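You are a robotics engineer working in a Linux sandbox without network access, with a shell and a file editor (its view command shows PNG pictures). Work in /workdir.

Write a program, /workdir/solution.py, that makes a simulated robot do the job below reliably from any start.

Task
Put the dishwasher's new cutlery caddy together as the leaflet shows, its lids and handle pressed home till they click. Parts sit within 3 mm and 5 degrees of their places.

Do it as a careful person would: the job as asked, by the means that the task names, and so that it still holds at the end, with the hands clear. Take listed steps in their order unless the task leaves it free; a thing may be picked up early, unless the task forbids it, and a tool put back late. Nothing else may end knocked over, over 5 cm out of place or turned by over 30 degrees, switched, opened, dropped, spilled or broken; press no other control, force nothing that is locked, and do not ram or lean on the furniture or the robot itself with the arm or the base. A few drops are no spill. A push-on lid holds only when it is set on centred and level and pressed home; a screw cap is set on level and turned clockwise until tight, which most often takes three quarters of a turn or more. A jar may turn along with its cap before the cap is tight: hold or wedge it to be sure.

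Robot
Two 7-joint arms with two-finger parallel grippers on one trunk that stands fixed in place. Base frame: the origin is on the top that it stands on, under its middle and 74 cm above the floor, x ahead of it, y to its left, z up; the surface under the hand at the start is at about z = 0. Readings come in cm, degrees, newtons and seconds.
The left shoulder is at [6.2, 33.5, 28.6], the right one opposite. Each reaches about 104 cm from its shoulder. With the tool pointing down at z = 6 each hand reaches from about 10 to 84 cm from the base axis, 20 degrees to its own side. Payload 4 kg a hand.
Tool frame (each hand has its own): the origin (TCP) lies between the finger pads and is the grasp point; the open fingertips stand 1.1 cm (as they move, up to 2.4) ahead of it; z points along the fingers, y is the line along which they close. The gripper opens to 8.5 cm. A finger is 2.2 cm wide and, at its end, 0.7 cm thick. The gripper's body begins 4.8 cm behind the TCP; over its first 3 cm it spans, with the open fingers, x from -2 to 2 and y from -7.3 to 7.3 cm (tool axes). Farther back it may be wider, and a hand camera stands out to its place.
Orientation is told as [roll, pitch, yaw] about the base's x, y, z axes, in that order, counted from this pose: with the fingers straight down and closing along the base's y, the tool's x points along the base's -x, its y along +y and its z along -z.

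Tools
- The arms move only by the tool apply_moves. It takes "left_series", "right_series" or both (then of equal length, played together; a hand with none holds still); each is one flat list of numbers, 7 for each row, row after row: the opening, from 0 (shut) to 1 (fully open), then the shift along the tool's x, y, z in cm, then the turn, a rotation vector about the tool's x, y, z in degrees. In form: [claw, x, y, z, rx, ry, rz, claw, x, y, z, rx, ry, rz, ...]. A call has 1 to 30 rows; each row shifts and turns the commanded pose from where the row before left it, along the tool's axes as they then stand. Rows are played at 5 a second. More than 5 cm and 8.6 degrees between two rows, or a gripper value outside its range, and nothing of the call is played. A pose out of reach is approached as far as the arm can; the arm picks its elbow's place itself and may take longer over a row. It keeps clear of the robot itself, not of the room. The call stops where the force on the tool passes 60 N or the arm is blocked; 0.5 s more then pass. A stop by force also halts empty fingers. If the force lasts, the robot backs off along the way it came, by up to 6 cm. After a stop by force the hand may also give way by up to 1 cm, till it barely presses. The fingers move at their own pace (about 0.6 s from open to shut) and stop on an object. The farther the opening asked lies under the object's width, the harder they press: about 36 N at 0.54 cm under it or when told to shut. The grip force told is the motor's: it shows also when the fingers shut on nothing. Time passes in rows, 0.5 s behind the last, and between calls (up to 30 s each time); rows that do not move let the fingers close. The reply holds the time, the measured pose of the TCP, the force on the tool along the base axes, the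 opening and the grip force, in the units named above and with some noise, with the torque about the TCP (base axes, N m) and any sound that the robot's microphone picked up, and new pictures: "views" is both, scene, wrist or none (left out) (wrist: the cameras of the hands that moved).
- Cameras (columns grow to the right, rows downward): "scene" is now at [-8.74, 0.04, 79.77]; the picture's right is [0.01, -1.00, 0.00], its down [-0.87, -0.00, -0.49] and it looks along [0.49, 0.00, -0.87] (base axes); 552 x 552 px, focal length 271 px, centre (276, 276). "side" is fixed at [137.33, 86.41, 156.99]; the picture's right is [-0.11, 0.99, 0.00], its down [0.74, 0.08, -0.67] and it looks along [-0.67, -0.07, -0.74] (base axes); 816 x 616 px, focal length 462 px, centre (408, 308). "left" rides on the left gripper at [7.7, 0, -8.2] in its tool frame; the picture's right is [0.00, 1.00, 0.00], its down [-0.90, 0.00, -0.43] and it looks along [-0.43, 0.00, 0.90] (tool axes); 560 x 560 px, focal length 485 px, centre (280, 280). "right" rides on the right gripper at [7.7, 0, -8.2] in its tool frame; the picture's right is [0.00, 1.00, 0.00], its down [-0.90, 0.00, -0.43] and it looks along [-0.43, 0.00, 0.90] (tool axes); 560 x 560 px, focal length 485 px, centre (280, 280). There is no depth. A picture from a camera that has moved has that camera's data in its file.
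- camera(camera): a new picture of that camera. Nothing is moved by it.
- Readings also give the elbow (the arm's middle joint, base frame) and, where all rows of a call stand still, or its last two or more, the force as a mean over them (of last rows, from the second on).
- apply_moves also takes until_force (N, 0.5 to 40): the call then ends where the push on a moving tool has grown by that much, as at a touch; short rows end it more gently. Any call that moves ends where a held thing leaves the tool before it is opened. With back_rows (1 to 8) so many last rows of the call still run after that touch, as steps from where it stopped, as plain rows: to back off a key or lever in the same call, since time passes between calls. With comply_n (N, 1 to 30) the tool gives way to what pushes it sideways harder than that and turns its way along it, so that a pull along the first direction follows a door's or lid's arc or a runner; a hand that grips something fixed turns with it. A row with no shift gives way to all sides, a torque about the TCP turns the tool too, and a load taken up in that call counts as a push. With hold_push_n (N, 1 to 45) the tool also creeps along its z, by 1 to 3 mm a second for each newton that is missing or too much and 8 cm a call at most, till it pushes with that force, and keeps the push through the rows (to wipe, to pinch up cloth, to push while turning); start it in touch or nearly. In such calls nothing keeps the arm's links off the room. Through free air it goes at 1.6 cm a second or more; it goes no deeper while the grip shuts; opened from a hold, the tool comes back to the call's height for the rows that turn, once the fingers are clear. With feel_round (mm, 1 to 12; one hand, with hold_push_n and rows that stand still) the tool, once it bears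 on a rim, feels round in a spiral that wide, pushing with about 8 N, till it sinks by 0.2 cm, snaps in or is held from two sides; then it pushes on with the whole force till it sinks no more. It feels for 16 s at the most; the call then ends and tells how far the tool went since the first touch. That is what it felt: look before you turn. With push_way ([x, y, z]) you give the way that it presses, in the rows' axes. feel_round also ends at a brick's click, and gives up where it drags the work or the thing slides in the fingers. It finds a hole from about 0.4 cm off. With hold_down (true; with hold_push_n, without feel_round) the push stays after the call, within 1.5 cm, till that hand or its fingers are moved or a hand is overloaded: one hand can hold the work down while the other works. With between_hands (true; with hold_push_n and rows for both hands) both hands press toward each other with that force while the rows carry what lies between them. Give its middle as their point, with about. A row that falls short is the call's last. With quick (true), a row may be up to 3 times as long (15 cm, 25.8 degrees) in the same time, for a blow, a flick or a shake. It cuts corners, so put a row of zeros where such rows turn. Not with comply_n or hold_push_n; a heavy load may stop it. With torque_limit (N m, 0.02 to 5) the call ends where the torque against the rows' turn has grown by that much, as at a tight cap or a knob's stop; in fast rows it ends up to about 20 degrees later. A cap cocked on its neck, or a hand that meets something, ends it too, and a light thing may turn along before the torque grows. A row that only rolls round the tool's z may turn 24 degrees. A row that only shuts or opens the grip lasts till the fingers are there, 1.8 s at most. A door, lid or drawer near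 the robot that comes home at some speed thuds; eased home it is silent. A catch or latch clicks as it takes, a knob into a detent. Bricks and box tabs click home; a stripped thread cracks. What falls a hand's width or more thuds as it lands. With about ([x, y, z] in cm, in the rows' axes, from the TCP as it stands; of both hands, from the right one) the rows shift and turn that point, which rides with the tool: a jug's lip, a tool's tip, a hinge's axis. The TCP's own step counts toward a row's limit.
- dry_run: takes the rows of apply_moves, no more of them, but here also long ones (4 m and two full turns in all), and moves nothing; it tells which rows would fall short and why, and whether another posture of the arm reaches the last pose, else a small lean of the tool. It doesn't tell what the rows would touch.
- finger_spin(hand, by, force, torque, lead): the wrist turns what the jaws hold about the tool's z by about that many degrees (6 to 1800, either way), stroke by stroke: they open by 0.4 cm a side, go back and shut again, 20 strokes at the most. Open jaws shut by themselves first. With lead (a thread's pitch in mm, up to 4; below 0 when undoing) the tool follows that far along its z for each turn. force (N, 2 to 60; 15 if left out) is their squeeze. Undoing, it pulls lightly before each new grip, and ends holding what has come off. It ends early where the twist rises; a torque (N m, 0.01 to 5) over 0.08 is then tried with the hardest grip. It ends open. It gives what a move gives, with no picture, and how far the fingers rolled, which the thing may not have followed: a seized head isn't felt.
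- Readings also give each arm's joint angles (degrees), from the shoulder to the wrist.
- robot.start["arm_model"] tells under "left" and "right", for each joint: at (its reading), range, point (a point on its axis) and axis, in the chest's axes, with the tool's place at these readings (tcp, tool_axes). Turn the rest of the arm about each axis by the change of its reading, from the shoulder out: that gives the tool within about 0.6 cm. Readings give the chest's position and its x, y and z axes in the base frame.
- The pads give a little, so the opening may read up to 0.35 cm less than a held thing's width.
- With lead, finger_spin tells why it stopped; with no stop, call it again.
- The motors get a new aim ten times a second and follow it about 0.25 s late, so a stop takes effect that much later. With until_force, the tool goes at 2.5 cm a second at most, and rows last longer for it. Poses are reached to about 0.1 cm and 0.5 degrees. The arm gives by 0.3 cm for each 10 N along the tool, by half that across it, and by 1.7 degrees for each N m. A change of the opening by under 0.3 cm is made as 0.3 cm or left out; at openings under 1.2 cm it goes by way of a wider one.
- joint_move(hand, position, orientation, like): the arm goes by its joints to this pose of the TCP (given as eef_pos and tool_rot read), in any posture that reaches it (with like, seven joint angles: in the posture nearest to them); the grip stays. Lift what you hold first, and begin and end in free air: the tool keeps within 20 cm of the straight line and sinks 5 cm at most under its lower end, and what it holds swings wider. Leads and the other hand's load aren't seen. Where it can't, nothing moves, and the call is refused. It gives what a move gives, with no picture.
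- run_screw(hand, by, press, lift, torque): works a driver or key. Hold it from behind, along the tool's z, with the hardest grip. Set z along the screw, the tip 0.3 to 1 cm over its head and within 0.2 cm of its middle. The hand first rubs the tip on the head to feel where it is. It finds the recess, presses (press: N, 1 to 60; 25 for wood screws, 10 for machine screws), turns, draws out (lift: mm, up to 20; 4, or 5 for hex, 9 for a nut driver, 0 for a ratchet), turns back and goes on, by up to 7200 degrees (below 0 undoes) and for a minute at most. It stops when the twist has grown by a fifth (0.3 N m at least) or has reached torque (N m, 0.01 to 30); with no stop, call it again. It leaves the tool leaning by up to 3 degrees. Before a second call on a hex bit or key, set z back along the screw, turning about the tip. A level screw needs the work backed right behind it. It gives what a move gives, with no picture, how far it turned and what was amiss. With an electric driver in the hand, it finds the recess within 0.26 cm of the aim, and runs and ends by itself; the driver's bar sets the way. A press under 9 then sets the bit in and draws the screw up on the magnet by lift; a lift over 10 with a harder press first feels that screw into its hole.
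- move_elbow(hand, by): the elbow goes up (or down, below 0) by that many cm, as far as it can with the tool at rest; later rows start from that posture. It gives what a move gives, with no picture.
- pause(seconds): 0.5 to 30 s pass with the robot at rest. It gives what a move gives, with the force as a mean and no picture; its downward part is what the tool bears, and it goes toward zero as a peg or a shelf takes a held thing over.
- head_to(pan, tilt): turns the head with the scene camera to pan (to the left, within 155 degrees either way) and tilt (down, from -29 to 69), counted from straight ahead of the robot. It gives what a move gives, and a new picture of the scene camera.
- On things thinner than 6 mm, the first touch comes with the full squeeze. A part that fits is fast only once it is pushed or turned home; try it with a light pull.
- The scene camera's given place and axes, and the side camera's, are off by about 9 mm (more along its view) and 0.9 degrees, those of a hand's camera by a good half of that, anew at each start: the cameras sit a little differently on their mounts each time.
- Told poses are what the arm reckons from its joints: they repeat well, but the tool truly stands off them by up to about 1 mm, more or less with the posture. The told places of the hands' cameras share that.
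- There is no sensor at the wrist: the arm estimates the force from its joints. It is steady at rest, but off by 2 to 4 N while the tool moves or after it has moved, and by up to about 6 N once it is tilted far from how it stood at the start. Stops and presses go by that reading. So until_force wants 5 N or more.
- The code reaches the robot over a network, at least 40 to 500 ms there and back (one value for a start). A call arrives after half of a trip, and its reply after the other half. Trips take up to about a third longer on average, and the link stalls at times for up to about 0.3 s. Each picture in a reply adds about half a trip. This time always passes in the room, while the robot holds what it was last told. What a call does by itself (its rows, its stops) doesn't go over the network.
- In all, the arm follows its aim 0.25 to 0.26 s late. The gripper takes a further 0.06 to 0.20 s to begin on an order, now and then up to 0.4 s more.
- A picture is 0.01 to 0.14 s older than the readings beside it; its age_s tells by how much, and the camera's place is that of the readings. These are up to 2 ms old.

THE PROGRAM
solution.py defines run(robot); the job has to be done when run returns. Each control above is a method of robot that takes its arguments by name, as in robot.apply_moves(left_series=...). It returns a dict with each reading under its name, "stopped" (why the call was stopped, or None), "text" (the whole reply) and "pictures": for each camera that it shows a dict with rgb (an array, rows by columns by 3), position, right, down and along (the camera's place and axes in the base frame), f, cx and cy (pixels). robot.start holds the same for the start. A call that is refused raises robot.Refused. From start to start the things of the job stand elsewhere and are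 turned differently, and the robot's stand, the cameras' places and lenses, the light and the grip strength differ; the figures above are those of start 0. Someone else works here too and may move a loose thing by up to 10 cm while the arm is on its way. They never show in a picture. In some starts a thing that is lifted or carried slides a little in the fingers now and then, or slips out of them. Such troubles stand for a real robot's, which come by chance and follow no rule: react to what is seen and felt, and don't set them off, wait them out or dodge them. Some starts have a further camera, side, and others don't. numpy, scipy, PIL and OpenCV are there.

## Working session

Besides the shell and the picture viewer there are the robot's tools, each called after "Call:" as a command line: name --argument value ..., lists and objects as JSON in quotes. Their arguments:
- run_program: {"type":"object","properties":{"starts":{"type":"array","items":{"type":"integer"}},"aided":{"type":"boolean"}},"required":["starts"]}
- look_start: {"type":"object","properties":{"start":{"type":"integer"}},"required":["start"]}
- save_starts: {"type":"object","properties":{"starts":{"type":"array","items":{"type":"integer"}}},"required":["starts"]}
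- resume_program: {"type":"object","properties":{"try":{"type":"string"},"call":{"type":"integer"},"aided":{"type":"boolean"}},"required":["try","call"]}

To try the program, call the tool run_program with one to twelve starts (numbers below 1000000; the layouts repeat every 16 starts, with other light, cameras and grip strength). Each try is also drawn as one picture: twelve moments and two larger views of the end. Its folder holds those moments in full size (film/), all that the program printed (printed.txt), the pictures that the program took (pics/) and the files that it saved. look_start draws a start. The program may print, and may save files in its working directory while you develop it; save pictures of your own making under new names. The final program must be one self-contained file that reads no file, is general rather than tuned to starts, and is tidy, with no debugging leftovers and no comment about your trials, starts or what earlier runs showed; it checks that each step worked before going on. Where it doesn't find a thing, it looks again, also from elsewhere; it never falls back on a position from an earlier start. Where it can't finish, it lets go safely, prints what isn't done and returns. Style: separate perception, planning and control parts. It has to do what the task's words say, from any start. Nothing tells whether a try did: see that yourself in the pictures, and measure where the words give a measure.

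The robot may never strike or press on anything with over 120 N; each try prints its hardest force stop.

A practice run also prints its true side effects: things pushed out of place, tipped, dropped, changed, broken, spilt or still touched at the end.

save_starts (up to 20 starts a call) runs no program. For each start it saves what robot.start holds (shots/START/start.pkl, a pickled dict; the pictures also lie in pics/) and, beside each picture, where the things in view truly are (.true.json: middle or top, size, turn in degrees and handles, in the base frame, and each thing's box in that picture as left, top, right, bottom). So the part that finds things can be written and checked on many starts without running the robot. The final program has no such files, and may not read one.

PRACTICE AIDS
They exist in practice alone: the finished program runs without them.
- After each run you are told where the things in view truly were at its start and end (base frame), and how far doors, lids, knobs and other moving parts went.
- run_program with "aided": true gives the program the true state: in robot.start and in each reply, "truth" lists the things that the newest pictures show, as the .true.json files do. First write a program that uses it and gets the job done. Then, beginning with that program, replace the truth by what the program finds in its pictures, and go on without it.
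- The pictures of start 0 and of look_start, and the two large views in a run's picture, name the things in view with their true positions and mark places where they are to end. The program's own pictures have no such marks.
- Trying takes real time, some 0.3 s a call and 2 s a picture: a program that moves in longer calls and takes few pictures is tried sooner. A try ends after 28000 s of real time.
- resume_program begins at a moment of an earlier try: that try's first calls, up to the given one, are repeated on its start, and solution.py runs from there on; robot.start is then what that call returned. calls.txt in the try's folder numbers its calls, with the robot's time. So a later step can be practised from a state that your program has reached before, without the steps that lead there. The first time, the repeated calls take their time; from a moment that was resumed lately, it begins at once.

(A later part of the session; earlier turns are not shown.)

```bash
cd /workdir; cat src/e_*.py src/f_*.py
```

```text
# ----------------------------------------------------------------------------------------------
# Planning
# ----------------------------------------------------------------------------------------------

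class Trouble(Exception):
    """A step did not go as planned."""


class Unreachable(Trouble):
    """An arm has no free way to where it should go."""


FINGERS_DOWN = frame(turn=(180, 0, 0))
HALF_TURN = frame(turn=(0, 0, 180))
UPPER_ARM, FOREARM, WRIST_IN_TOOL = 42.1, 31.4, (0, 0, -31.0)

# The leaflet's steps: each part's place in the shell's frame, whose y runs along the shell.
STEPS = (
    [(LONG_DIVIDER, frame((0, 0, -0.05), (0, 0, 90)))]
    + [(CROSS_DIVIDER, frame((0, row * CELL_PITCH, -0.05))) for row in (0, 1, -1)]
    + [(BLUE_LID, frame((2.9 * side, row * CELL_PITCH, 0.3))) for side in (1, -1) for row in (-0.5, 0.5)]
    + [(ORANGE_LID, frame((2.9 * side, -1.5 * side * CELL_PITCH, 0.3))) for side in (1, -1)]
    + [(HANDLE, frame((0, 0, 7.7), (0, 0, 90)))])


@dataclass(eq=False)
class Part:
    shape: Shape
    pose: np.ndarray

    def boxes(self):
        return [box.moved(self.pose) for box in self.shape.solids]


class Bench:
    """What is known of the table: the shell, the loose parts and, in the shell's frame, the fitted ones."""

    def __init__(self, shoulders):
        self.shell = None
        self.loose, self.fitted = [], []
        self.back = 42.0        # up to this distance ahead the table is known to hold only parts
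        self.posts = [Box.spanning((x - 5, x + 5), (y - 5, y + 5), (0, z + 6))
                      for x, y, z in [*shoulders, (0, 0, 40)]]

    def note_shell(self, pose):
        self.shell = Part(SHELL, frame(pose[:3, 3], (0, 0, wrapped(heading(pose), 180))))

    def has_room(self, shape, pose):
        """Whether a part could be at this pose without running through a known one."""
        core = Box.spanning((-0.4 * shape.length, 0.4 * shape.length), (0, 0), (-shape.height, -0.6 * shape.height))
        return (all(distance(part.pose, pose) > 3 for part in self.loose)
                and clearance([pose], [core], self.boxes()) > -0.15)

    def shell_shape(self):
        """The shell, with the lids and the handle that hide parts of its rim."""
        covers = [part for part in self.fitted if part.shape in (*LIDS, HANDLE)]
        return replace(SHELL, screens=[box for part in covers for box in part.boxes()])

    def caddy_boxes(self):
        return [box.moved(self.shell.pose) for part in self.fitted for box in part.boxes()]

    def boxes(self, without=None):
        parts = [part for part in [self.shell, *self.loose] if part not in (None, without)]
        return [box for part in parts for box in part.boxes()] + (self.caddy_boxes() if self.shell else [])

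    def obstacles(self, without=None):
        """All known things, the robot's posts and the room behind the parts, where the leaflet leans."""
        self.back = max([self.back] + [box.surface(50)[:, 0].max() + 3 for box in self.boxes()])
        behind = Box.spanning((0, 30), (-90, 90), (0, 31)).moved(frame((self.back, 0, 0), (0, 30, 0)))
        return self.boxes(without) + self.posts + [behind]


def pointing_down(position, bearing, lean=0.0):
    """The tool pose with the camera's side toward a bearing and the fingers leaning toward that side."""
    return frame(position, (0, 0, bearing)) @ FINGERS_DOWN @ frame(turn=(0, lean, 0))


def aimed_at(tool, point, range_):
    """The tool pose, turned like the given one, whose camera has the point in the middle of its picture."""
    return shifted(tool, *(point - place(tool @ CAMERA_IN_TOOL, (0, 0, range_))))


def posture(shoulder, tool):
    """The angles of an arm with its elbow up: its bearing, shoulder, elbow, wrist bend and wrist turn."""
    reach = place(tool, WRIST_IN_TOOL) - shoulder
    span = np.linalg.norm(reach)
    bearing = np.arctan2(reach[1], reach[0])
    elbow = np.arccos(np.clip((span ** 2 - UPPER_ARM ** 2 - FOREARM ** 2) / (2 * UPPER_ARM * FOREARM), -1, 1))
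    upper = np.arccos(reach[2] / span) - np.arctan2(FOREARM * np.sin(elbow), UPPER_ARM + FOREARM * np.cos(elbow))
    forearm = [*np.sin(upper + elbow) * np.array([np.cos(bearing), np.sin(bearing)]), np.cos(upper + elbow)]
    bend = np.arccos(np.clip(tool[:3, 2] @ forearm, -1, 1))
    return (*np.degrees([bearing, upper, elbow, bend]), wrapped(heading(tool) - np.degrees(bearing)))


def strain(shoulder, tool):
    """How awkward a pose is for an arm: 0 when easy, infinite when out of its reach."""
    bearing, upper, elbow, bend, turn = posture(shoulder, tool)
    if abs(bearing) > 115 or upper < -25 or not 25 < elbow < 142 or bend > 111 or abs(turn) > 150:
        return np.inf
    excess = np.array([(15 - upper) / 10, (elbow - 132) / 10, (50 - elbow) / 15, (bend - 100) / 10,
                       (abs(turn) - 110) / 40])
    return float((np.maximum(excess, 0) ** 2).sum() + 0.1 * (turn / 150) ** 2)


def between(shoulder, start, goal, arc):
    """Poses on the way to the goal, straight or in an arc round the shoulder, that keep the wrist in its range."""
    first, last = posture(shoulder, start), posture(shoulder, goal)
    swing = last[0] - first[0]
    spin = swing + last[4] - first[4]
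    rest = turn_between(start, frame(turn=(0, 0, -spin)) @ goal)
    radii = [np.linalg.norm((place(pose, WRIST_IN_TOOL) - shoulder)[:2]) for pose in (start, goal)]
    length = max(distance(start, goal), np.radians(abs(swing)) * np.mean(radii) if arc else 0)
    count = int(max(1, np.ceil(length / 4.5), np.ceil((abs(spin) + np.linalg.norm(rest)) / 8.4)))
    poses = []
    for share in np.arange(1, count + 1) / count:
        pose = frame(turn=(0, 0, share * spin)) @ start @ frame(turn=share * rest)
        pose[:3, 3] = start[:3, 3] + share * (goal[:3, 3] - start[:3, 3])
        if arc:
            wrist = place(frame(shoulder, (0, 0, first[0] + share * swing)), (np.interp(share, (0, 1), radii), 0, 0))
            pose[:2, 3] += (wrist - place(pose, WRIST_IN_TOOL))[:2]
        poses.append(pose)
    return poses


def clearance(poses, boxes, obstacles):
    """The least gap between the obstacles and some boxes that ride with the tool through these poses."""
    body = np.vstack([box.surface(1.2) for box in boxes])
    points = np.vstack([place(pose, body) for pose in poses])
    low, high = points.min(0), points.max(0)
    gap = 5.0
    for box in obstacles:
        extent = np.abs(box.pose[:3, :3]) @ box.half + gap
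        if (box.pose[:3, 3] + extent > low).all() and (box.pose[:3, 3] - extent < high).all():
            near = points[(np.abs(points - box.pose[:3, 3]) < extent).all(1)]
            gap = box.gaps(near).min(initial=gap)
    return float(gap)


def routes(shoulder, start, goal, boxes, obstacles):
    """Ways up, across and down, each at the lowest height that leaves room under the hand and its load."""
    parts_level = Box.spanning((-50, 100), (-100, 100), (0, BOARD_TOP + HANDLE_HEIGHT))
    for arc in (True, False):
        for height in np.arange(max(start[2, 3], goal[2, 3]), 46, 1.0):
            above = at_height(start, height)
            across = [above] + between(shoulder, above, at_height(goal, height), arc)
            if clearance(across, boxes, obstacles + [parts_level]) > 2.5:
                yield across + [goal]
                break


def viewpoints(shoulder, point, range_, turn=None, lean=25.0):
    """Poses from which a hand's camera sees a point, by ease and by nearness to a wished turn and lean."""
    bearing = np.degrees(np.arctan2(point[1] - shoulder[1], point[0] - shoulder[0]))
    ranked = []
    for spin, tip in itertools.product(range(-135, 136, 15), range(-10, 26, 5)):
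        tool = aimed_at(pointing_down((0, 0, 0), bearing + spin, tip), point, range_)
        wish = ((tip - lean) / 20) ** 2 + (0 if turn is None else ((spin - turn) / 25) ** 2)
        ranked.append((strain(shoulder, tool) + wish, tool))
    return [tool for cost, tool in sorted(ranked, key=lambda entry: entry[0]) if cost < np.inf]


@dataclass
class Hold:
    """How a kind of part is held. Heights are in the part's frame."""
    width: float
    opening: float      # of the fingers as they come and go
    top: float          # where the gripped stretch begins
    tips: float         # how far down the fingers reach
    range_: float       # from how far it is looked at
    looks: tuple = (0,)     # and with the hand turned by how much from the grasp


HOLDS = {
    LONG_DIVIDER: Hold(0.4, 2.2, 0, -3.4, 33),
    CROSS_DIVIDER: Hold(0.4, 2.2, 0, -3.4, 26),
    BLUE_LID: Hold(0.5, 2.0, 1.5, 0.2, 23),
    ORANGE_LID: Hold(0.5, 2.0, 1.5, 0.2, 23),
    HANDLE: Hold(1.6, 4.0, 0, -2.9, 33, (90, -90)),
}


def grasps(shape):
    """Tool poses in a part's frame, each with what its lean costs."""
    hold = HOLDS[shape]
    middle = (hold.top + hold.tips) / 2
    for lean, bearing in itertools.product(range(-30, 31, 6), (0, 180)):
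        slant = np.radians(abs(lean))
        beyond = (middle - hold.tips - 1.1 * np.sin(slant)) / np.cos(slant)
        yield (lean / 15) ** 2, pointing_down((0, 0, middle), bearing, lean) @ frame((0, 0, beyond - FINGER_REACH))


def placing(shoulder, seat, grip):
    """Of a seat's two ways round, the one that is easier for the arm, and its strain."""
    def cost(pose):
        return strain(shoulder, shifted(pose @ inverse(grip), z=6))
    best = min(seat, seat @ HALF_TURN, key=cost)
    return best, cost(best)


def grasp_options(hands, bench, part, seat):
    """The ways to take a part and bring it to its seat, easiest first: each a hand and its grasp."""
    ranked = []
    for hand, (cost, grasp) in itertools.product(hands, grasps(part.shape)):
        tool = part.pose @ grasp
        cost += strain(hand.shoulder, tool) + strain(hand.shoulder, shifted(tool, z=10))
        cost += placing(hand.shoulder, bench.shell.pose @ seat, inverse(grasp))[1]
        ranked.append((cost + distance(frame(hand.shoulder), tool) / 15, hand, grasp))
    boxes, obstacles = hand_boxes(HOLDS[part.shape].opening), bench.obstacles(without=part)
    for cost, hand, grasp in sorted(ranked, key=lambda entry: entry[0]):
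        descent = [shifted(part.pose @ grasp, z=z) for z in range(0, 15, 2)]
        if cost < np.inf and clearance(descent, boxes, obstacles) > 0.3:
            yield hand, grasp


def turned_like(pose, other):
    """Of a part's two ways round, the one nearer to another pose."""
    return pose if pose[:3, 0] @ other[:3, 0] > 0 else pose @ HALF_TURN


def tap_pattern(step, along, across):
    """Offsets along and across a part, nearest first, at which to feel for its way in."""
    grid = itertools.product(range(-along, along + 1), range(-across, across + 1))
    return step * np.array(sorted(grid, key=lambda spot: (spot[0] / along) ** 2 + (spot[1] / across) ** 2))


def jaws_aligned(grip):
    """A part's pose in the tool's frame once the jaws have centred it and squared it up."""
    across = np.array([0.0, np.sign(grip[1, 1]), 0.0])
    along = grip[:3, 0] * [1, 0, 1] / np.linalg.norm(grip[::2, 0])
    aligned = frame(grip[:3, 3] * [1, 0, 1])
    aligned[:3, :3] = np.column_stack([along, across, np.cross(along, across)])
    return aligned


# ----------------------------------------------------------------------------------------------
# Control
# ----------------------------------------------------------------------------------------------

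class Dropped(Trouble):
    """The held part has left the fingers."""


class Hand:
    """One arm. It keeps track of the commanded pose and turns poses into rows."""

    AIM_STEP = 0.1      # the arm follows its aim in steps of this size

    def __init__(self, robot, side):
        self.robot, self.side = robot, side
        model = robot.start["arm_model"][side]
        self.shoulder = np.add(robot.start["chest position"], model["point"][1])
        self.joint_sense = np.sign(model["axis"][0][2])
        self.load = None        # the held part, with its pose in the tool's frame
        self.mount = np.eye(4)
        self.claw = 1.0
        self.clicks = 0         # how often something was heard to click home
        self._read(robot.start)
        self.aim = self.pose

    def _read(self, reply):
        self.pose = frame(reply[self.side + "_eef_pos"])
        turn = Rotation.from_euler("xyz", reply[self.side + "_tool_rot"], degrees=True)
        self.pose[:3, :3] = turn.as_matrix() @ np.diag([-1.0, 1.0, -1.0])
        self.opening = reply[self.side + "_opening"]
        self.force = np.array(reply[self.side + "_force"])
        self.joints = reply[self.side + "_joint angles"]

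    def _rows(self, poses, step, turn_step=8.5):
        """The rows that lead from the commanded pose through these poses."""
        rows, here = [], self.aim
        for pose in poses:
            shift, turn = pose[:3, 3] - here[:3, 3], turn_between(here, pose)
            count = int(max(1, np.ceil(np.linalg.norm(shift) / step), np.ceil(np.linalg.norm(turn) / turn_step)))
            for _ in range(count):
                rows.append([*(shift @ here[:3, :3] / count), *(turn / count)])
                here = here @ frame(rows[-1][:3], rows[-1][3:])
        return rows

    def _series(self, rows):
        return {self.side + "_series": [float(value) for row in rows for value in (self.claw, *row)]}

    def _play(self, rows, picture=False, **options):
        """Plays rows until they end or are stopped, and returns the last reply."""
        while True:
            batch, rows = rows[:30], rows[30:]
            views = "wrist" if picture and not rows else "none"
            reply = self.robot.apply_moves(views=views, **self._series(batch), **options)
            self._read(reply)
            self.clicks += sum(str(reply.get("heard")).count(word) for word in ("snap", "click"))
            for row in batch:
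                self.aim = self.aim @ frame(row[:3], row[3:])
            if reply["stopped"] or any("out of reach" in key for key in reply):
                self.aim, rows = self.pose, []
            if reply["stopped"] and "left the tool" in reply["stopped"]:
                name, self.load = self.load.shape.name if self.load else "part", None
                raise Dropped(f"the {name} slipped out of the fingers")
            if not rows:
                return reply

    def move(self, poses, step=4.9, look=False, rest=True):
        """Goes through the poses in free air and comes to rest. With look, returns the view from there."""
        reply = self._play(self._rows(poses + poses[-1:] * (2 if look else int(rest)), step), picture=look)
        if reply["stopped"] or distance(self.pose, poses[-1]) > 1.0:
            raise Trouble(f"the {self.side} arm did not get to its goal ({reply['stopped'] or 'out of reach'})")
        return self._view(reply["pictures"][self.side]) if look else None

    def look(self):
        return self.move([self.aim], look=True)

    def _view(self, picture):
        axes = np.column_stack([picture["right"], picture["down"], picture["along"]])
        position = self.pose[:3, 3] + axes @ CAMERA_IN_TOOL[:3, :3].T @ CAMERA_IN_TOOL[:3, 3]
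        fingers = [box.grown(0.15).moved(self.pose) for box in finger_boxes(self.opening)]
        return View({**picture, "position": position}, self.mount, fingers)

    def centre(self, goal, point):
        """Corrects sideways until a point that rides with the tool is as near to its place as it gets."""
        for _ in range(3):
            steps = np.round((place(goal, point) - place(self.pose, point))[:2] / self.AIM_STEP / 1.1)
            if not steps.any():
                break
            self.move([shifted(self.aim, *(steps * self.AIM_STEP))])

    def lower(self, depth, force=6.0, step=0.5):
        """Goes straight down by at most this much, and tells whether something pushed back that hard."""
        return bool(self._play(self._rows([shifted(self.aim, z=-depth)], step), until_force=force)["stopped"])

    def lift(self, height, step=1.5):
        self.move([shifted(self.aim, z=height)], step, rest=False)

    def relax(self):
        """Takes the push off the tool."""
        self._play(self._rows([at_height(self.aim, max(self.aim[2, 3], self.pose[2, 3]))], 0.5))

    def untwist(self):
        """Brings the arm into the posture with its elbow up and its joints in mid-range."""
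        bearing, upper, elbow, bend, turn = posture(self.shoulder, self.pose)
        like = np.array([bearing * self.joint_sense, upper, 0, elbow, 0, bend, turn * self.joint_sense])
        angles = Rotation.from_matrix(self.pose[:3, :3] @ np.diag([-1, 1, -1])).as_euler("xyz", degrees=True)
        try:
            self._read(self.robot.joint_move(hand=self.side, position=self.pose[:3, 3].tolist(),
                                             orientation=angles.tolist(), like=like.tolist()))
        except self.robot.Refused:
            return
        self.aim = self.pose

    def set_opening(self, opening):
        self.claw = opening / 8.5
        self._play(self._rows([self.aim], 1.0))

    def reaches(self, poses):
        rows = self._rows(poses[::-(len(poses) // 25 + 1)][::-1], 100.0, 170.0)
        return self.side + " hand would fall short" not in self.robot.dry_run(**self._series(rows))

    def boxes(self):
        return hand_boxes(max(self.opening, 8.5 * self.claw)) + (self.load.boxes() if self.load else [])


class Arms:
    """Both arms, of which one works while the other waits at the side."""

    HIGH = 29.0         # from this height of the tool on, an arm may change its posture

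    def __init__(self, robot):
        self.hands = [Hand(robot, "left"), Hand(robot, "right")]
        self.bench = Bench([hand.shoulder for hand in self.hands])
        self.out = list(self.hands)

    def other(self, hand):
        return self.hands[1 - self.hands.index(hand)]

    def use(self, hand):
        """Makes room for one hand, or with None parks both."""
        for other in [other for other in self.out if other is not hand]:
            x, y = other.shoulder[:2]
            self._go(other, [pointing_down((x + 30, y + aside * np.sign(y), 30), bearing)
                             for aside in (30, 18) for bearing in (0, 60 * np.sign(y))])
        self.out = [hand] if hand else []

    def way(self, hand, goal, onward=()):
        """A free way to a goal from which the arm also reaches some further poses, or None."""
        obstacles = self.bench.obstacles()
        if clearance([goal], hand.boxes(), obstacles) > 0.8:
            for poses in routes(hand.shoulder, hand.aim, goal, hand.boxes(), obstacles):
                if hand.reaches(poses + list(onward)):
                    return poses
        return None

    def untwist(self, hand, limit):
        """Resets an arm whose upper arm has rolled further than a limit."""
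        if abs(hand.joints[2]) > limit:
            if hand.pose[2, 3] < self.HIGH:
                hand.lift(self.HIGH + 1 - hand.pose[2, 3], step=4)
            hand.untwist()

    def _go(self, hand, goals, look=False):
        for limit in (np.inf if hand.load else 90, 20):
            self.untwist(hand, limit)
            for goal in goals[:10]:
                poses = self.way(hand, goal)
                if poses:
                    return hand.move(poses, look=look)
        raise Unreachable(f"the {hand.side} hand has no free way to its goal")

    def travel(self, hand, goals, look=False):
        """Goes to the first of some poses that is free and in reach."""
        self.use(hand)
        return self._go(hand, goals, look)

    def view_of(self, hand, point, range_, turn=None, lean=25.0):
        hand.claw = 1.0
        boxes, obstacles = hand.boxes(), self.bench.obstacles()
        goals = (goal for goal in viewpoints(hand.shoulder, np.array(point, float), range_, turn, lean)
                 if clearance([goal], boxes, obstacles) > 2.5)
        return self.travel(hand, list(itertools.islice(goals, 10)), look=True)
```

```bash
cd /workdir; cat src/g_*.py src/h_*.py; cat w/z_dev.py w/z_trace.py w/mkx.sh w/st.py w/sum.py w/tr.sh w/sub.py
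```

```text
# ----------------------------------------------------------------------------------------------
# Looking round
# ----------------------------------------------------------------------------------------------

WANTED = {LONG_DIVIDER: 1, CROSS_DIVIDER: 3, HANDLE: 1, BLUE_LID: 4, ORANGE_LID: 2}
SURE = {LONG_DIVIDER: 0.72, CROSS_DIVIDER: 0.72, HANDLE: 0.6, BLUE_LID: 0.85, ORANGE_LID: 0.85}
ENOUGH_POINTS = {LONG_DIVIDER: 150, CROSS_DIVIDER: 80, HANDLE: 90, BLUE_LID: 140, ORANGE_LID: 140}
SURVEY = ((31, 5), (29, 34), (33, -30), (31, -14), (40, -25), (20, 15), (20, -15), (40, 25), (28, -50), (28, 48))
SURVEY_RANGE, CADDY_RANGE = 47, 31
ROUGH_SHELL = replace(SHELL, spread=(1, 1, 1, 1, 1, 2))     # as seen by a camera that is not yet calibrated
ROUGH_RISES = np.arange(-1.5, 1.6, 0.5)


def shows_shell(sighting):
    return sighting.support > 0.7 and sighting.points > 150


class Scout:
    """Takes the hand cameras where they are needed and keeps the bench up to date."""

    def __init__(self, arms):
        self.arms, self.bench = arms, arms.bench

    def views(self, spots):
        """A view of each spot in turn, from the nearer hand unless that one holds something."""
        for spot in spots:
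            hand = self.arms.hands[0 if spot[1] > 0 else 1]
            try:
                yield spot, self.arms.view_of(self.arms.other(hand) if hand.load else hand, (*spot, 0), SURVEY_RANGE)
            except Unreachable:
                continue

    def find_shell(self, shape, rises=(0,)):
        last = [self.bench.shell.pose[:2, 3]] if self.bench.shell else []
        for spot, view in self.views([*last, *SURVEY]):
            for sighting in filter(shows_shell, search(shape, view, spot, 20, count=2, rises=rises)):
                return self.bench.note_shell(sighting.pose)
        raise Trouble("the shell was not found")

    def calibrate(self, hand):
        """Learns how the hand's camera sits from the shell as seen from five sides."""
        side = np.sign(hand.shoulder[1])
        for _ in range(3):
            hand.mount = np.eye(4)
            views, poses = [], []
            for turn, lean in ((135, 25), (65, 5), (0, -10), (-65, 5), (-135, 25)):
                shell = self.bench.shell.pose
                view = self.arms.view_of(hand, shell[:3, 3], CADDY_RANGE, turn * side, lean)
                sighting = refine(ROUGH_SHELL, view, shell, rises=ROUGH_RISES, radius=3.5)
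                if shows_shell(sighting):
                    views.append(view)
                    poses.append(sighting.pose)
            if len(views) >= 4:
                mount, shell, misfit = calibrate_camera(views, poses)
                if misfit < 1.2:
                    hand.mount = mount
                    return self.bench.note_shell(shell)
            self.find_shell(ROUGH_SHELL, ROUGH_RISES)
        raise Trouble(f"the {hand.side} camera could not be calibrated")

    def missing(self, shape):
        return WANTED[shape] - sum(part.shape is shape for part in self.bench.loose + self.bench.fitted)

    def survey(self, first=()):
        """Finds the loose parts anew, looking from one place after another until none is missing."""
        self.bench.loose = []
        for spot, view in self.views([*first, *SURVEY]):
            for shape in filter(self.missing, WANTED):
                screens = [box.grown(0.5) for box in self.bench.boxes()]
                for sighting in search(shape, view, spot, 22, screens, self.missing(shape) + 1):
                    sure = sighting.support > SURE[shape] and sighting.points >= ENOUGH_POINTS[shape]
                    if sure and self.missing(shape) and self.bench.has_room(shape, sighting.pose):
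                        self.bench.loose.append(Part(shape, sighting.pose))
            if not any(map(self.missing, WANTED)):
                break

    def view_caddy(self, hand, turn=None):
        """Looks at the caddy from above and measures where it stands."""
        for _ in range(2):
            view = self.arms.view_of(hand, self.bench.shell.pose[:3, 3], CADDY_RANGE, turn)
            sighting = refine(self.bench.shell_shape(), view, self.bench.shell.pose)
            if shows_shell(sighting):
                self.bench.note_shell(sighting.pose)
                return view
            self.find_shell(self.bench.shell_shape())
        raise Trouble("the caddy could not be measured")

    def seated(self, view, shape, seat):
        """Whether a view shows a part in its seat."""
        expected = self.bench.shell.pose @ seat
        covers = [box.moved(self.bench.shell.pose) for part in self.bench.fitted if part.shape in (*LIDS, HANDLE)
                  and part.pose is not seat for box in part.boxes()]
        sighting = fit_pose(OVER_CADDY.get(shape, shape), [view], expected, (0.15, 0.15, 0.1, 0.3, 0.3, 1), covers, 4)
        return sighting.support > 0.45 and distance(sighting.pose, expected) < 0.35


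# ----------------------------------------------------------------------------------------------
# The job
# ----------------------------------------------------------------------------------------------

class Assembly:
    ATTEMPTS = 8

    def __init__(self, robot):
        self.arms = Arms(robot)
        self.bench = self.arms.bench
        self.scout = Scout(self.arms)
        self.origin = None      # where the part that is being fitted was taken from

    # Picking up

    def approach(self, part, seat):
        """Brings a hand to where it sees a part and can go on to take it. Returns it, its grasp and its view."""
        hold = HOLDS[part.shape]
        for limit in (90, 20):
            for hand, grasp in itertools.islice(grasp_options(self.arms.hands, self.bench, part, seat), 8):
                self.arms.use(hand)
                self.arms.untwist(hand, limit)
                tool = part.pose @ grasp
                overs = [aimed_at(frame(turn=(0, 0, turn)) @ tool, part.pose[:3, 3], hold.range_) for turn in hold.looks]
                over = min(overs, key=lambda pose: strain(hand.shoulder, pose))
                hand.claw = 1.0
                poses = self.arms.way(hand, over, [shifted(tool, z=5), tool])
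                if poses:
                    return hand, grasp, hand.move(poses, look=True)
        raise Unreachable(f"the {part.shape.name} is out of reach")

    def pick(self, part, seat):
        shape, hold = part.shape, HOLDS[part.shape]
        stand = (lambda pose: pose) if shape in LIDS else level
        others = self.bench.boxes(without=part)
        hand, grasp, first = self.approach(part, seat)
        sighting = refine(shape, first, part.pose, others)
        if sighting.support < SURE[shape] - 0.12 or abs(wrapped(heading(sighting.pose) - heading(part.pose), 180)) > 15:
            raise Trouble(f"the {shape.name} is not where it was")
        part.pose = turned_like(sighting.pose, part.pose)
        gap = hold.top - hold.tips + 2.5
        hand.claw = hold.opening / 8.5
        close = shifted(stand(part.pose) @ grasp, z=gap)
        second = hand.move([at_height(close, max(hand.aim[2, 3] - 8, close[2, 3])), close], look=True)
        part.pose = fit_pose(shape, [first, second], part.pose, shape.spread, others, reach=4).pose
        if fit_pose(shape, [second], part.pose, [0.03] * 6, others, reach=3).support < 0.4:
            raise Trouble(f"the {shape.name} has moved")
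        tool = stand(part.pose) @ grasp
        hand.move([shifted(tool, z=gap - 1.5)], rest=False)
        if hand.lower(hand.aim[2, 3] - tool[2, 3], force=8):
            raise Trouble(f"the fingers met something over the {shape.name}")
        hand.centre(tool, (0, 0, FINGER_REACH))
        hand.set_opening(0)
        if abs(hand.opening - hold.width) > 0.25:
            hand.set_opening(hold.opening)
            raise Trouble(f"the {shape.name} is not in the fingers")
        self.bench.loose.remove(part)
        hand.load = Part(shape, jaws_aligned(inverse(hand.pose) @ stand(part.pose)))
        hand.lift(4)
        return hand

    # Setting in

    def hover(self, hand, seat):
        """Carries the held part over its seat and measures both there. Returns the tool's pose for the seat."""
        shape = hand.load.shape
        target, _ = placing(hand.shoulder, self.bench.shell.pose @ seat, hand.load.pose)
        way_round = inverse(self.bench.shell.pose) @ target
        over = shifted(target, z=shape.height - seat[2, 3] + 3.0)
        view = self.arms.travel(hand, [over @ inverse(hand.load.pose)], look=True)
        if abs(hand.opening - HOLDS[shape].width) > 0.25:
            hand.load = None
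            raise Trouble(f"the {shape.name} is no longer in the fingers")
        if shape in LIDS:
            hand.load.pose = inverse(hand.pose) @ held_lid(shape, view, hand.pose @ hand.load.pose).pose
        held = [box.moved(hand.pose).grown(0.15) for box in hand.load.boxes()]
        shell = fit_pose(self.bench.shell_shape(), [view], self.bench.shell.pose, (0.1, 0.1, 0.05, 0.05, 0.05, 0.3),
                         held, reach=6)
        if shell.support < 0.6:
            raise Trouble("the caddy has moved")
        self.bench.note_shell(shell.pose)
        return self.bench.shell.pose @ way_round @ inverse(hand.load.pose)

    def come_down(self, hand, goal, gap):
        """Brings the held part's foot to a small gap over the rim, straight above its seat."""
        foot = place(hand.load.pose, (0, 0, -hand.load.shape.height))
        hand.move([at_height(goal, hand.aim[2, 3])], step=1.0, rest=False)
        if not hand.lower(place(hand.pose, foot)[2] - self.bench.shell.pose[2, 3] - gap):
            hand.centre(goal, foot)

    def feel_in(self, hand, floor, past, pattern, step=0.5):
        """Lowers the tool toward one height, tapping round for the way in until it gets past another."""
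        middle, axes = hand.aim, level(hand.aim @ hand.load.pose)[:3, :2]
        for offset in pattern:
            if offset.any():
                hand.lift(0.25)
                hand.move([at_height(shifted(middle, *axes @ offset), hand.aim[2, 3])])
            hand.lower(hand.aim[2, 3] - floor, step=step)
            if hand.pose[2, 3] < past:
                return
        raise Trouble(f"the {hand.load.shape.name} does not go in")

    def set_divider(self, hand, goal):
        shape, home = hand.load.shape, goal[2, 3]
        floor = home - 0.4 if shape is LONG_DIVIDER else home - HOLDS[shape].tips + 0.4
        self.come_down(hand, goal, 0.8)
        self.feel_in(hand, floor, home + DIVIDER_HEIGHT - 1.5, tap_pattern(0.13, 3, 1))
        if hand.pose[2, 3] > floor + 0.5:
            self.feel_in(hand, floor, floor + (0.5 if shape is CROSS_DIVIDER else 2), tap_pattern(0.07, 2, 2))
        self.let_go(hand, 5)
        hand.set_opening(0)
        hand.lower(hand.aim[2, 3] - self.bench.shell.pose[2, 3])
        proud = place(hand.pose, (0, 0, FINGER_REACH))[2] - self.bench.shell.pose[2, 3]
        hand.lift(5)

    def set_lid(self, hand, goal):
        clicks = hand.clicks
        self.come_down(hand, goal, 0.3)
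        self.feel_in(hand, goal[2, 3] - 0.6, goal[2, 3] + 0.33, tap_pattern(0.1, 3, 2), step=0.2)
        self.press_home(hand, clicks)

    def set_handle(self, hand, goal):
        clicks = hand.clicks
        self.come_down(hand, goal, 0.8)
        self.feel_in(hand, goal[2, 3] - 1, goal[2, 3] + 1.2, tap_pattern(0.17, 3, 1), step=0.3)
        self.press_home(hand, clicks)

    def press_home(self, hand, clicks):
        for force in (25, 40, 40):
            if hand.clicks == clicks:
                hand.lower(2.5, force, step=0.15)
        if hand.clicks == clicks:
            raise Trouble(f"the {hand.load.shape.name} did not click")
        self.let_go(hand, 5)

    def let_go(self, hand, rise):
        hand.relax()
        opening, hand.load = HOLDS[hand.load.shape].opening, None
        hand.set_opening(opening)
        hand.lift(rise)

    # The steps

    def holder(self):
        return next((hand for hand in self.arms.hands if hand.load), None)

    def fit_part(self, shape, seat):
        hand = self.holder()
        if hand is None:
            parts = [part for part in self.bench.loose if part.shape is shape]
            if not parts:
                raise Trouble(f"no {shape.name} was found")
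            part = min(parts, key=lambda part: distance(part.pose, self.bench.shell.pose @ seat))
            self.origin = part.pose
            hand = self.pick(part, seat)
        goal = self.hover(hand, seat)
        (self.set_lid if shape in LIDS else self.set_handle if shape is HANDLE else self.set_divider)(hand, goal)
        self.bench.fitted.append(Part(shape, seat))
        self.scout.seated(self.scout.view_caddy(hand), shape, seat)

    def recover(self):
        """Takes the working hand clear and finds the caddy and, unless one is held, the loose parts anew."""
        spots = [hand.pose[:2, 3] for hand in self.arms.out]
        for hand in self.arms.out:
            hand.lift(max(0.0, 26 - hand.pose[2, 3]))
        holder = self.holder()
        self.scout.view_caddy(self.arms.other(holder) if holder else (self.arms.out or self.arms.hands)[0])
        if not holder:
            self.scout.survey(spots)

    def run(self):
        self.scout.find_shell(ROUGH_SHELL, ROUGH_RISES)
        for hand in self.arms.hands:
            self.scout.calibrate(hand)
        self.scout.survey()
        self.fit_all()

    def fit_all(self):
        while len(self.bench.fitted) < len(STEPS):
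            step = len(self.bench.fitted)
            for attempt in range(2):
                try:
                    if attempt:
                        self.recover()
                    if len(self.bench.fitted) == step:
                        self.fit_part(*STEPS[step])
                    break
                except Trouble as trouble:
                    print("Trouble:", trouble)
            else:
                raise Trouble("giving up")
        self.arms.use(None)


def run(robot):
    Assembly(robot).run()


# ================= development only =================
import pickle as _pickle, time as _time
np.set_printoptions(precision=2, suppress=True, linewidth=200)
def vec(T): return np.r_[T[:3,3],Rotation.from_matrix(T[:3,:3]).as_rotvec(degrees=True)]
def fmt(v,n=2): return '['+' '.join(f'{x:.{n}f}' for x in np.ravel(v))+']'
class Recorder:
    def __init__(s, robot):
        s._r=robot; s.start=robot.start; s.Refused=robot.Refused; s.log=[]; s.n=0; s.last=robot.start; s._keep('start',{},robot.start); s.truth=robot.start.get('truth')
        s.seen={}
    def _keep(s,name,kw,r):
        q=dict(r); q['pictures']={c:{k:v for k,v in p.items() if k!='rgb'} for c,p in (r.get('pictures') or {}).items()}
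        s.log.append((name,kw,q))
    def __getattr__(s,name):
        f=getattr(s._r,name)
        def call(**kw):
            s.n+=1
            try: r=f(**kw)
            except s.Refused as e:
                s.log.append((name,kw,{'refused':str(e)})); print('   !! refused',s.n,name,e); raise
            s._keep(name,kw,r); s.last=r
            if r.get('truth'): s.truth=r['truth']
            extra={k:v for k,v in r.items() if not k.startswith(('left_','right_','chest','head','pict','stopped')) and k not in('t','text','truth') and 'joints allow' not in k}
            if name!='dry_run' and (extra or (r.get('stopped') and 'as much as was asked' not in r['stopped'])): print('   !!',s.n,r.get('t'),r.get('stopped'),extra)
            return r
        return call
    def save(s): _pickle.dump(s.log,open('log.pkl','wb'))
REC=None
def true_of(name,p):
    c=[t for t in (REC.truth or []) if name.split()[0] in t['name'] and name.split()[-1] in t['name']]
    return min(c,key=lambda t:np.linalg.norm(np.array(t['centre'][:2])-p[:2])) if c else None
def show(h,tag,name=None):
    s=f'   #{REC.n} t={REC.last.get("t")} {tag} {h.side[0]} {fmt(h.pose[:3,3])} rot{REC.last.get(h.side+"_tool_rot")} F{fmt(h.force,1)} o={h.opening}'
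    t=name and true_of(name,h.pose[:3,3])
    if t: s+=f' | true {t["centre"]} yaw {t["yaw"]} tilt {t["tilt"]} rel {fmt(place(inverse(h.pose),t["centre"]))}'
    print(s)
if 'run' in globals(): _run=run
def run(robot):
    global REC
    import sys, traceback
    REC=Recorder(robot); t0=_time.time(); out=sys.stdout; sys.stdout=open('trace.txt','w',buffering=1)
    try: (experiment if 'experiment' in globals() else _run)(REC)
    except BaseException as e: traceback.print_exc(file=sys.stdout); print('EXC',repr(e),file=out)
    finally: sys.stdout=out; REC.save(); print('calls',REC.n,'real',round(_time.time()-t0),'cpu',round(_time.process_time()))
import sys as _sys
def _wrap(owner,name,after):
    f=getattr(owner,name) if owner else globals()[name]
    def g(*a,**k):
        r=f(*a,**k)
        after(r,*a,**k); return r
    setattr(owner,name,g) if owner else globals().__setitem__(name,g)
def _nm(h): return h.load.shape.name if h.load else None
def _fit(r,shape,views,guess,*a,**k):
    c=_sys._getframe(2).f_code.co_name
    if c not in ('refine','<listcomp>','<genexpr>','best','<lambda>'): print(f'      #{REC.n} fit[{c}] {shape.name} {r.support:.2f}/{r.points} d{fmt(vec(inverse(guess)@r.pose))} at{fmt(r.pose[:3,3])}')
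_wrap(None,'fit_pose',_fit)
def _ref(r,shape,view,rough,*a,**k):
    if _sys._getframe(2).f_code.co_name not in ('search','<listcomp>') or r.support>.58: print(f'      #{REC.n} refine {shape.name} {r.support:.2f}/{r.points} at{fmt(r.pose[:3,3])} h{heading(r.pose):.1f} t{tilt(r.pose):.1f}')
_wrap(None,'refine',_ref)
_wrap(None,'held_lid',lambda r,s,v,e: print(f'      #{REC.n} held {s.name} {r.support:.2f}/{r.points} d{fmt(vec(inverse(e)@r.pose))}'))
_wrap(None,'calibrate_camera',lambda r,*a: print('   mount',fmt(vec(r[0])),'shell',fmt(vec(r[1])),'misfit %.2f'%r[2],len(a[0])))
_wrap(Hand,'lower',lambda r,h,d,force=6,**k: show(h,f'lower({d:.2f},{force}) {"HIT" if r else "free"}',_nm(h)))
_wrap(Hand,'lift',lambda r,h,d,**k: d>.5 and show(h,f'lift({d:.1f})',_nm(h)))
_wrap(Hand,'untwist',lambda r,h: print('   untwist',h.side,h.joints))
_wrap(Hand,'set_opening',lambda r,h,d: show(h,f'opening({d:.1f})',_nm(h)))
_wrap(Hand,'centre',lambda r,h,g,p: show(h,f'centre err{fmt((place(h.pose,p)-place(g,p))[:2])} rot{fmt(turn_between(g,h.pose),1)}',_nm(h)))
_wrap(Assembly,'hover',lambda r,s,h,*a: (show(h,'hover',_nm(h)),print('      grip',fmt(vec(h.load.pose@FINGERS_DOWN)),h.joints,'goal',fmt(r[:3,3]))))
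_wrap(Assembly,'pick',lambda h,s,*a: print('      grip',fmt(vec(h.load.pose@FINGERS_DOWN)),h.joints))
_wrap(Scout,'survey',lambda r,s,*a: print('   survey #',REC.n,[(p.shape.name,fmt(p.pose[:3,3],1)) for p in s.bench.loose]))
def _state(s):
    _pickle.dump(dict(call=REC.n,mounts=[h.mount for h in s.arms.hands],out=[h.side for h in s.arms.out],shell=s.bench.shell.pose,back=s.bench.back,loose=[(p.shape.name,p.pose) for p in s.bench.loose],fitted=[(p.shape.name,p.pose) for p in s.bench.fitted]),open(f'state{REC.n}.pkl','wb'))
_fp=Assembly.fit_part
def _fit_part(s,shape,seat): print('==',shape.name,fmt(seat[:3,3]),'#',REC.n,'t',REC.last.get('t')); _state(s); return _fp(s,shape,seat)
Assembly.fit_part=_fit_part
def restore(robot,state):
    st=_pickle.loads(state); a=Assembly(robot); S={s.name:s for s in WANTED}
    for h,m in zip(a.arms.hands,st['mounts']): h.mount=m; h.claw=min(1,h.opening/8.5)
    a.arms.out=[h for h in a.arms.hands if h.side in st['out']]
    a.bench.shell=Part(SHELL,st['shell']); a.bench.back=st['back']
    a.bench.loose=[Part(S[n],p) for n,p in st['loose']]; a.bench.fitted=[Part(S[n],p) for n,p in st['fitted']]
    return a
#!/bin/sh
# mkx.sh EXPFILE [STATEFILE] : builds an experiment with tracing and an embedded state
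cd /workdir; cat w/z_trace.py > w/x_tmp.py
[ -n "$2" ] && python3 -c "print('STATE=',repr(open('$2','rb').read()))" >> w/x_tmp.py
cat $1 >> w/x_tmp.py; ./build.sh exp w/x_tmp.py
exec(open('/workdir/w/dev.py').read())
class FH:
    def __init__(s,side,start):
        s.side=side; m=start['arm_model'][side]; s.shoulder=np.add(start['chest position'],m['point'][1])
def state(run,call=None):
    d=glob.glob(f'/workdir/runs/{run}*')[0]; L=load(run)
    fs=sorted(glob.glob(d+'/state*.pkl'),key=lambda f:int(f.split('state')[-1][:-4]))
    st=pickle.load(open(fs[-1] if call is None else d+f'/state{call}.pkl','rb'))
    hands=[FH(s,L[0][2]) for s in('left','right')]; b=Bench([h.shoulder for h in hands]); S={s.name:s for s in WANTED}
    b.shell=Part(SHELL,st['shell']); b.back=st['back']; b.loose=[Part(S[n],p) for n,p in st['loose']]; b.fitted=[Part(S[n],p) for n,p in st['fitted']]
    return L,hands,b,st
import sys,re,glob
# compact summary of traces: per step the slide, taps, sounds, troubles
V="-v" in sys.argv
for run in sys.argv[1:]:
  for d in sorted(glob.glob(f'/workdir/runs/{run}*')):
    T=open(d+'/trace.txt').read().split('\n'); print('##',d.split('/')[-1],' '.join(re.findall(r'misfit \S+ \d','\n'.join(T))).replace('misfit ',''),'untwists',sum('untwist' in l for l in T))
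    steps=[[]]
    for l in T:
        if l.startswith('=='): steps.append([])
        steps[-1].append(l)
    for s in steps:
        o=''
        if s and s[0].startswith('=='): o=s[0][3:9]+' '+s[0].split('] ')[1].split(' t')[0].replace('# ','#')
        rel=lambda l:np.array(re.search(r'rel \[(.*?)\]',l).group(1).split(),float)
        import numpy as np
        a=[l for l in s if 'lift(4.0)' in l and 'rel' in l]; b=[l for l in s if ' hover ' in l and 'rel' in l]
        if a and b:
            dd=rel(b[-1])-rel(a[0]); o+=f" {a[0].split()[3]} slide {dd[0]:.1f},{dd[2]:.1f} tilt {re.search(r'tilt (\d+)',b[-1]).group(1)}"
        n=sum(('HIT' in l and ',6)' in l) for l in s); o+=f' taps {n}' if n else ''
        o+=''.join(' '+m for l in s for m in re.findall(r"'heard': '(.*?)'",l))
        for k,t in (('refine','r'),('fit\\[pick\\]','p'),('held','h'),('fit\\[hover\\]','v'),('fit\\[seated\\]','s')):
            v=[m for l in s for m in re.findall(k+r' [a-z ]+ (\d\.\d\d)',l)]
            if v and s[0].startswith('=='): o+=f' {t}'+'/'.join(x[1:] if x[0]=='0' else '1' for x in v[:3])
        o+=''.join('\n      '+l.strip()[:150] for l in s if l.startswith('Trouble') or 'Error' in l or ('!!' in l and 'as much as was asked' not in l))
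        if o and (V or "\n" in o or re.search(r"taps ([3-9]|\d\d)|slide \S+,0\.[2-9]|slide -?0\.[2-9]|tilt [2-9]| [rpvh]\.[0-6]| s\.[0-5]",o)): print("  ",o)
#!/bin/sh
grep -v "^ *File\|^    [a-z^~]\|^     *[~^]" /workdir/runs/$1*/trace.txt | cut -c1-${2:-200}
def sub(f,a,b,n=1):
    f='/workdir/src/'+f if '/' not in f else f
    s=open(f).read(); assert a in s,(f,a); open(f,'w').write(s.replace(a,b) if n==0 else s.replace(a,b,n))
def cut(f,a,b,new):
    f='/workdir/src/'+f if '/' not in f else f
    s=open(f).read(); i=s.index(a); j=s.index(b,i) if b else len(s); open(f,'w').write(s[:i]+new+s[j:])
A,B,C,P,K,S,J='a_geometry.py','b_models.py','c_perception.py','e_planning.py','f_control.py','g_scout.py','h_job.py'
```

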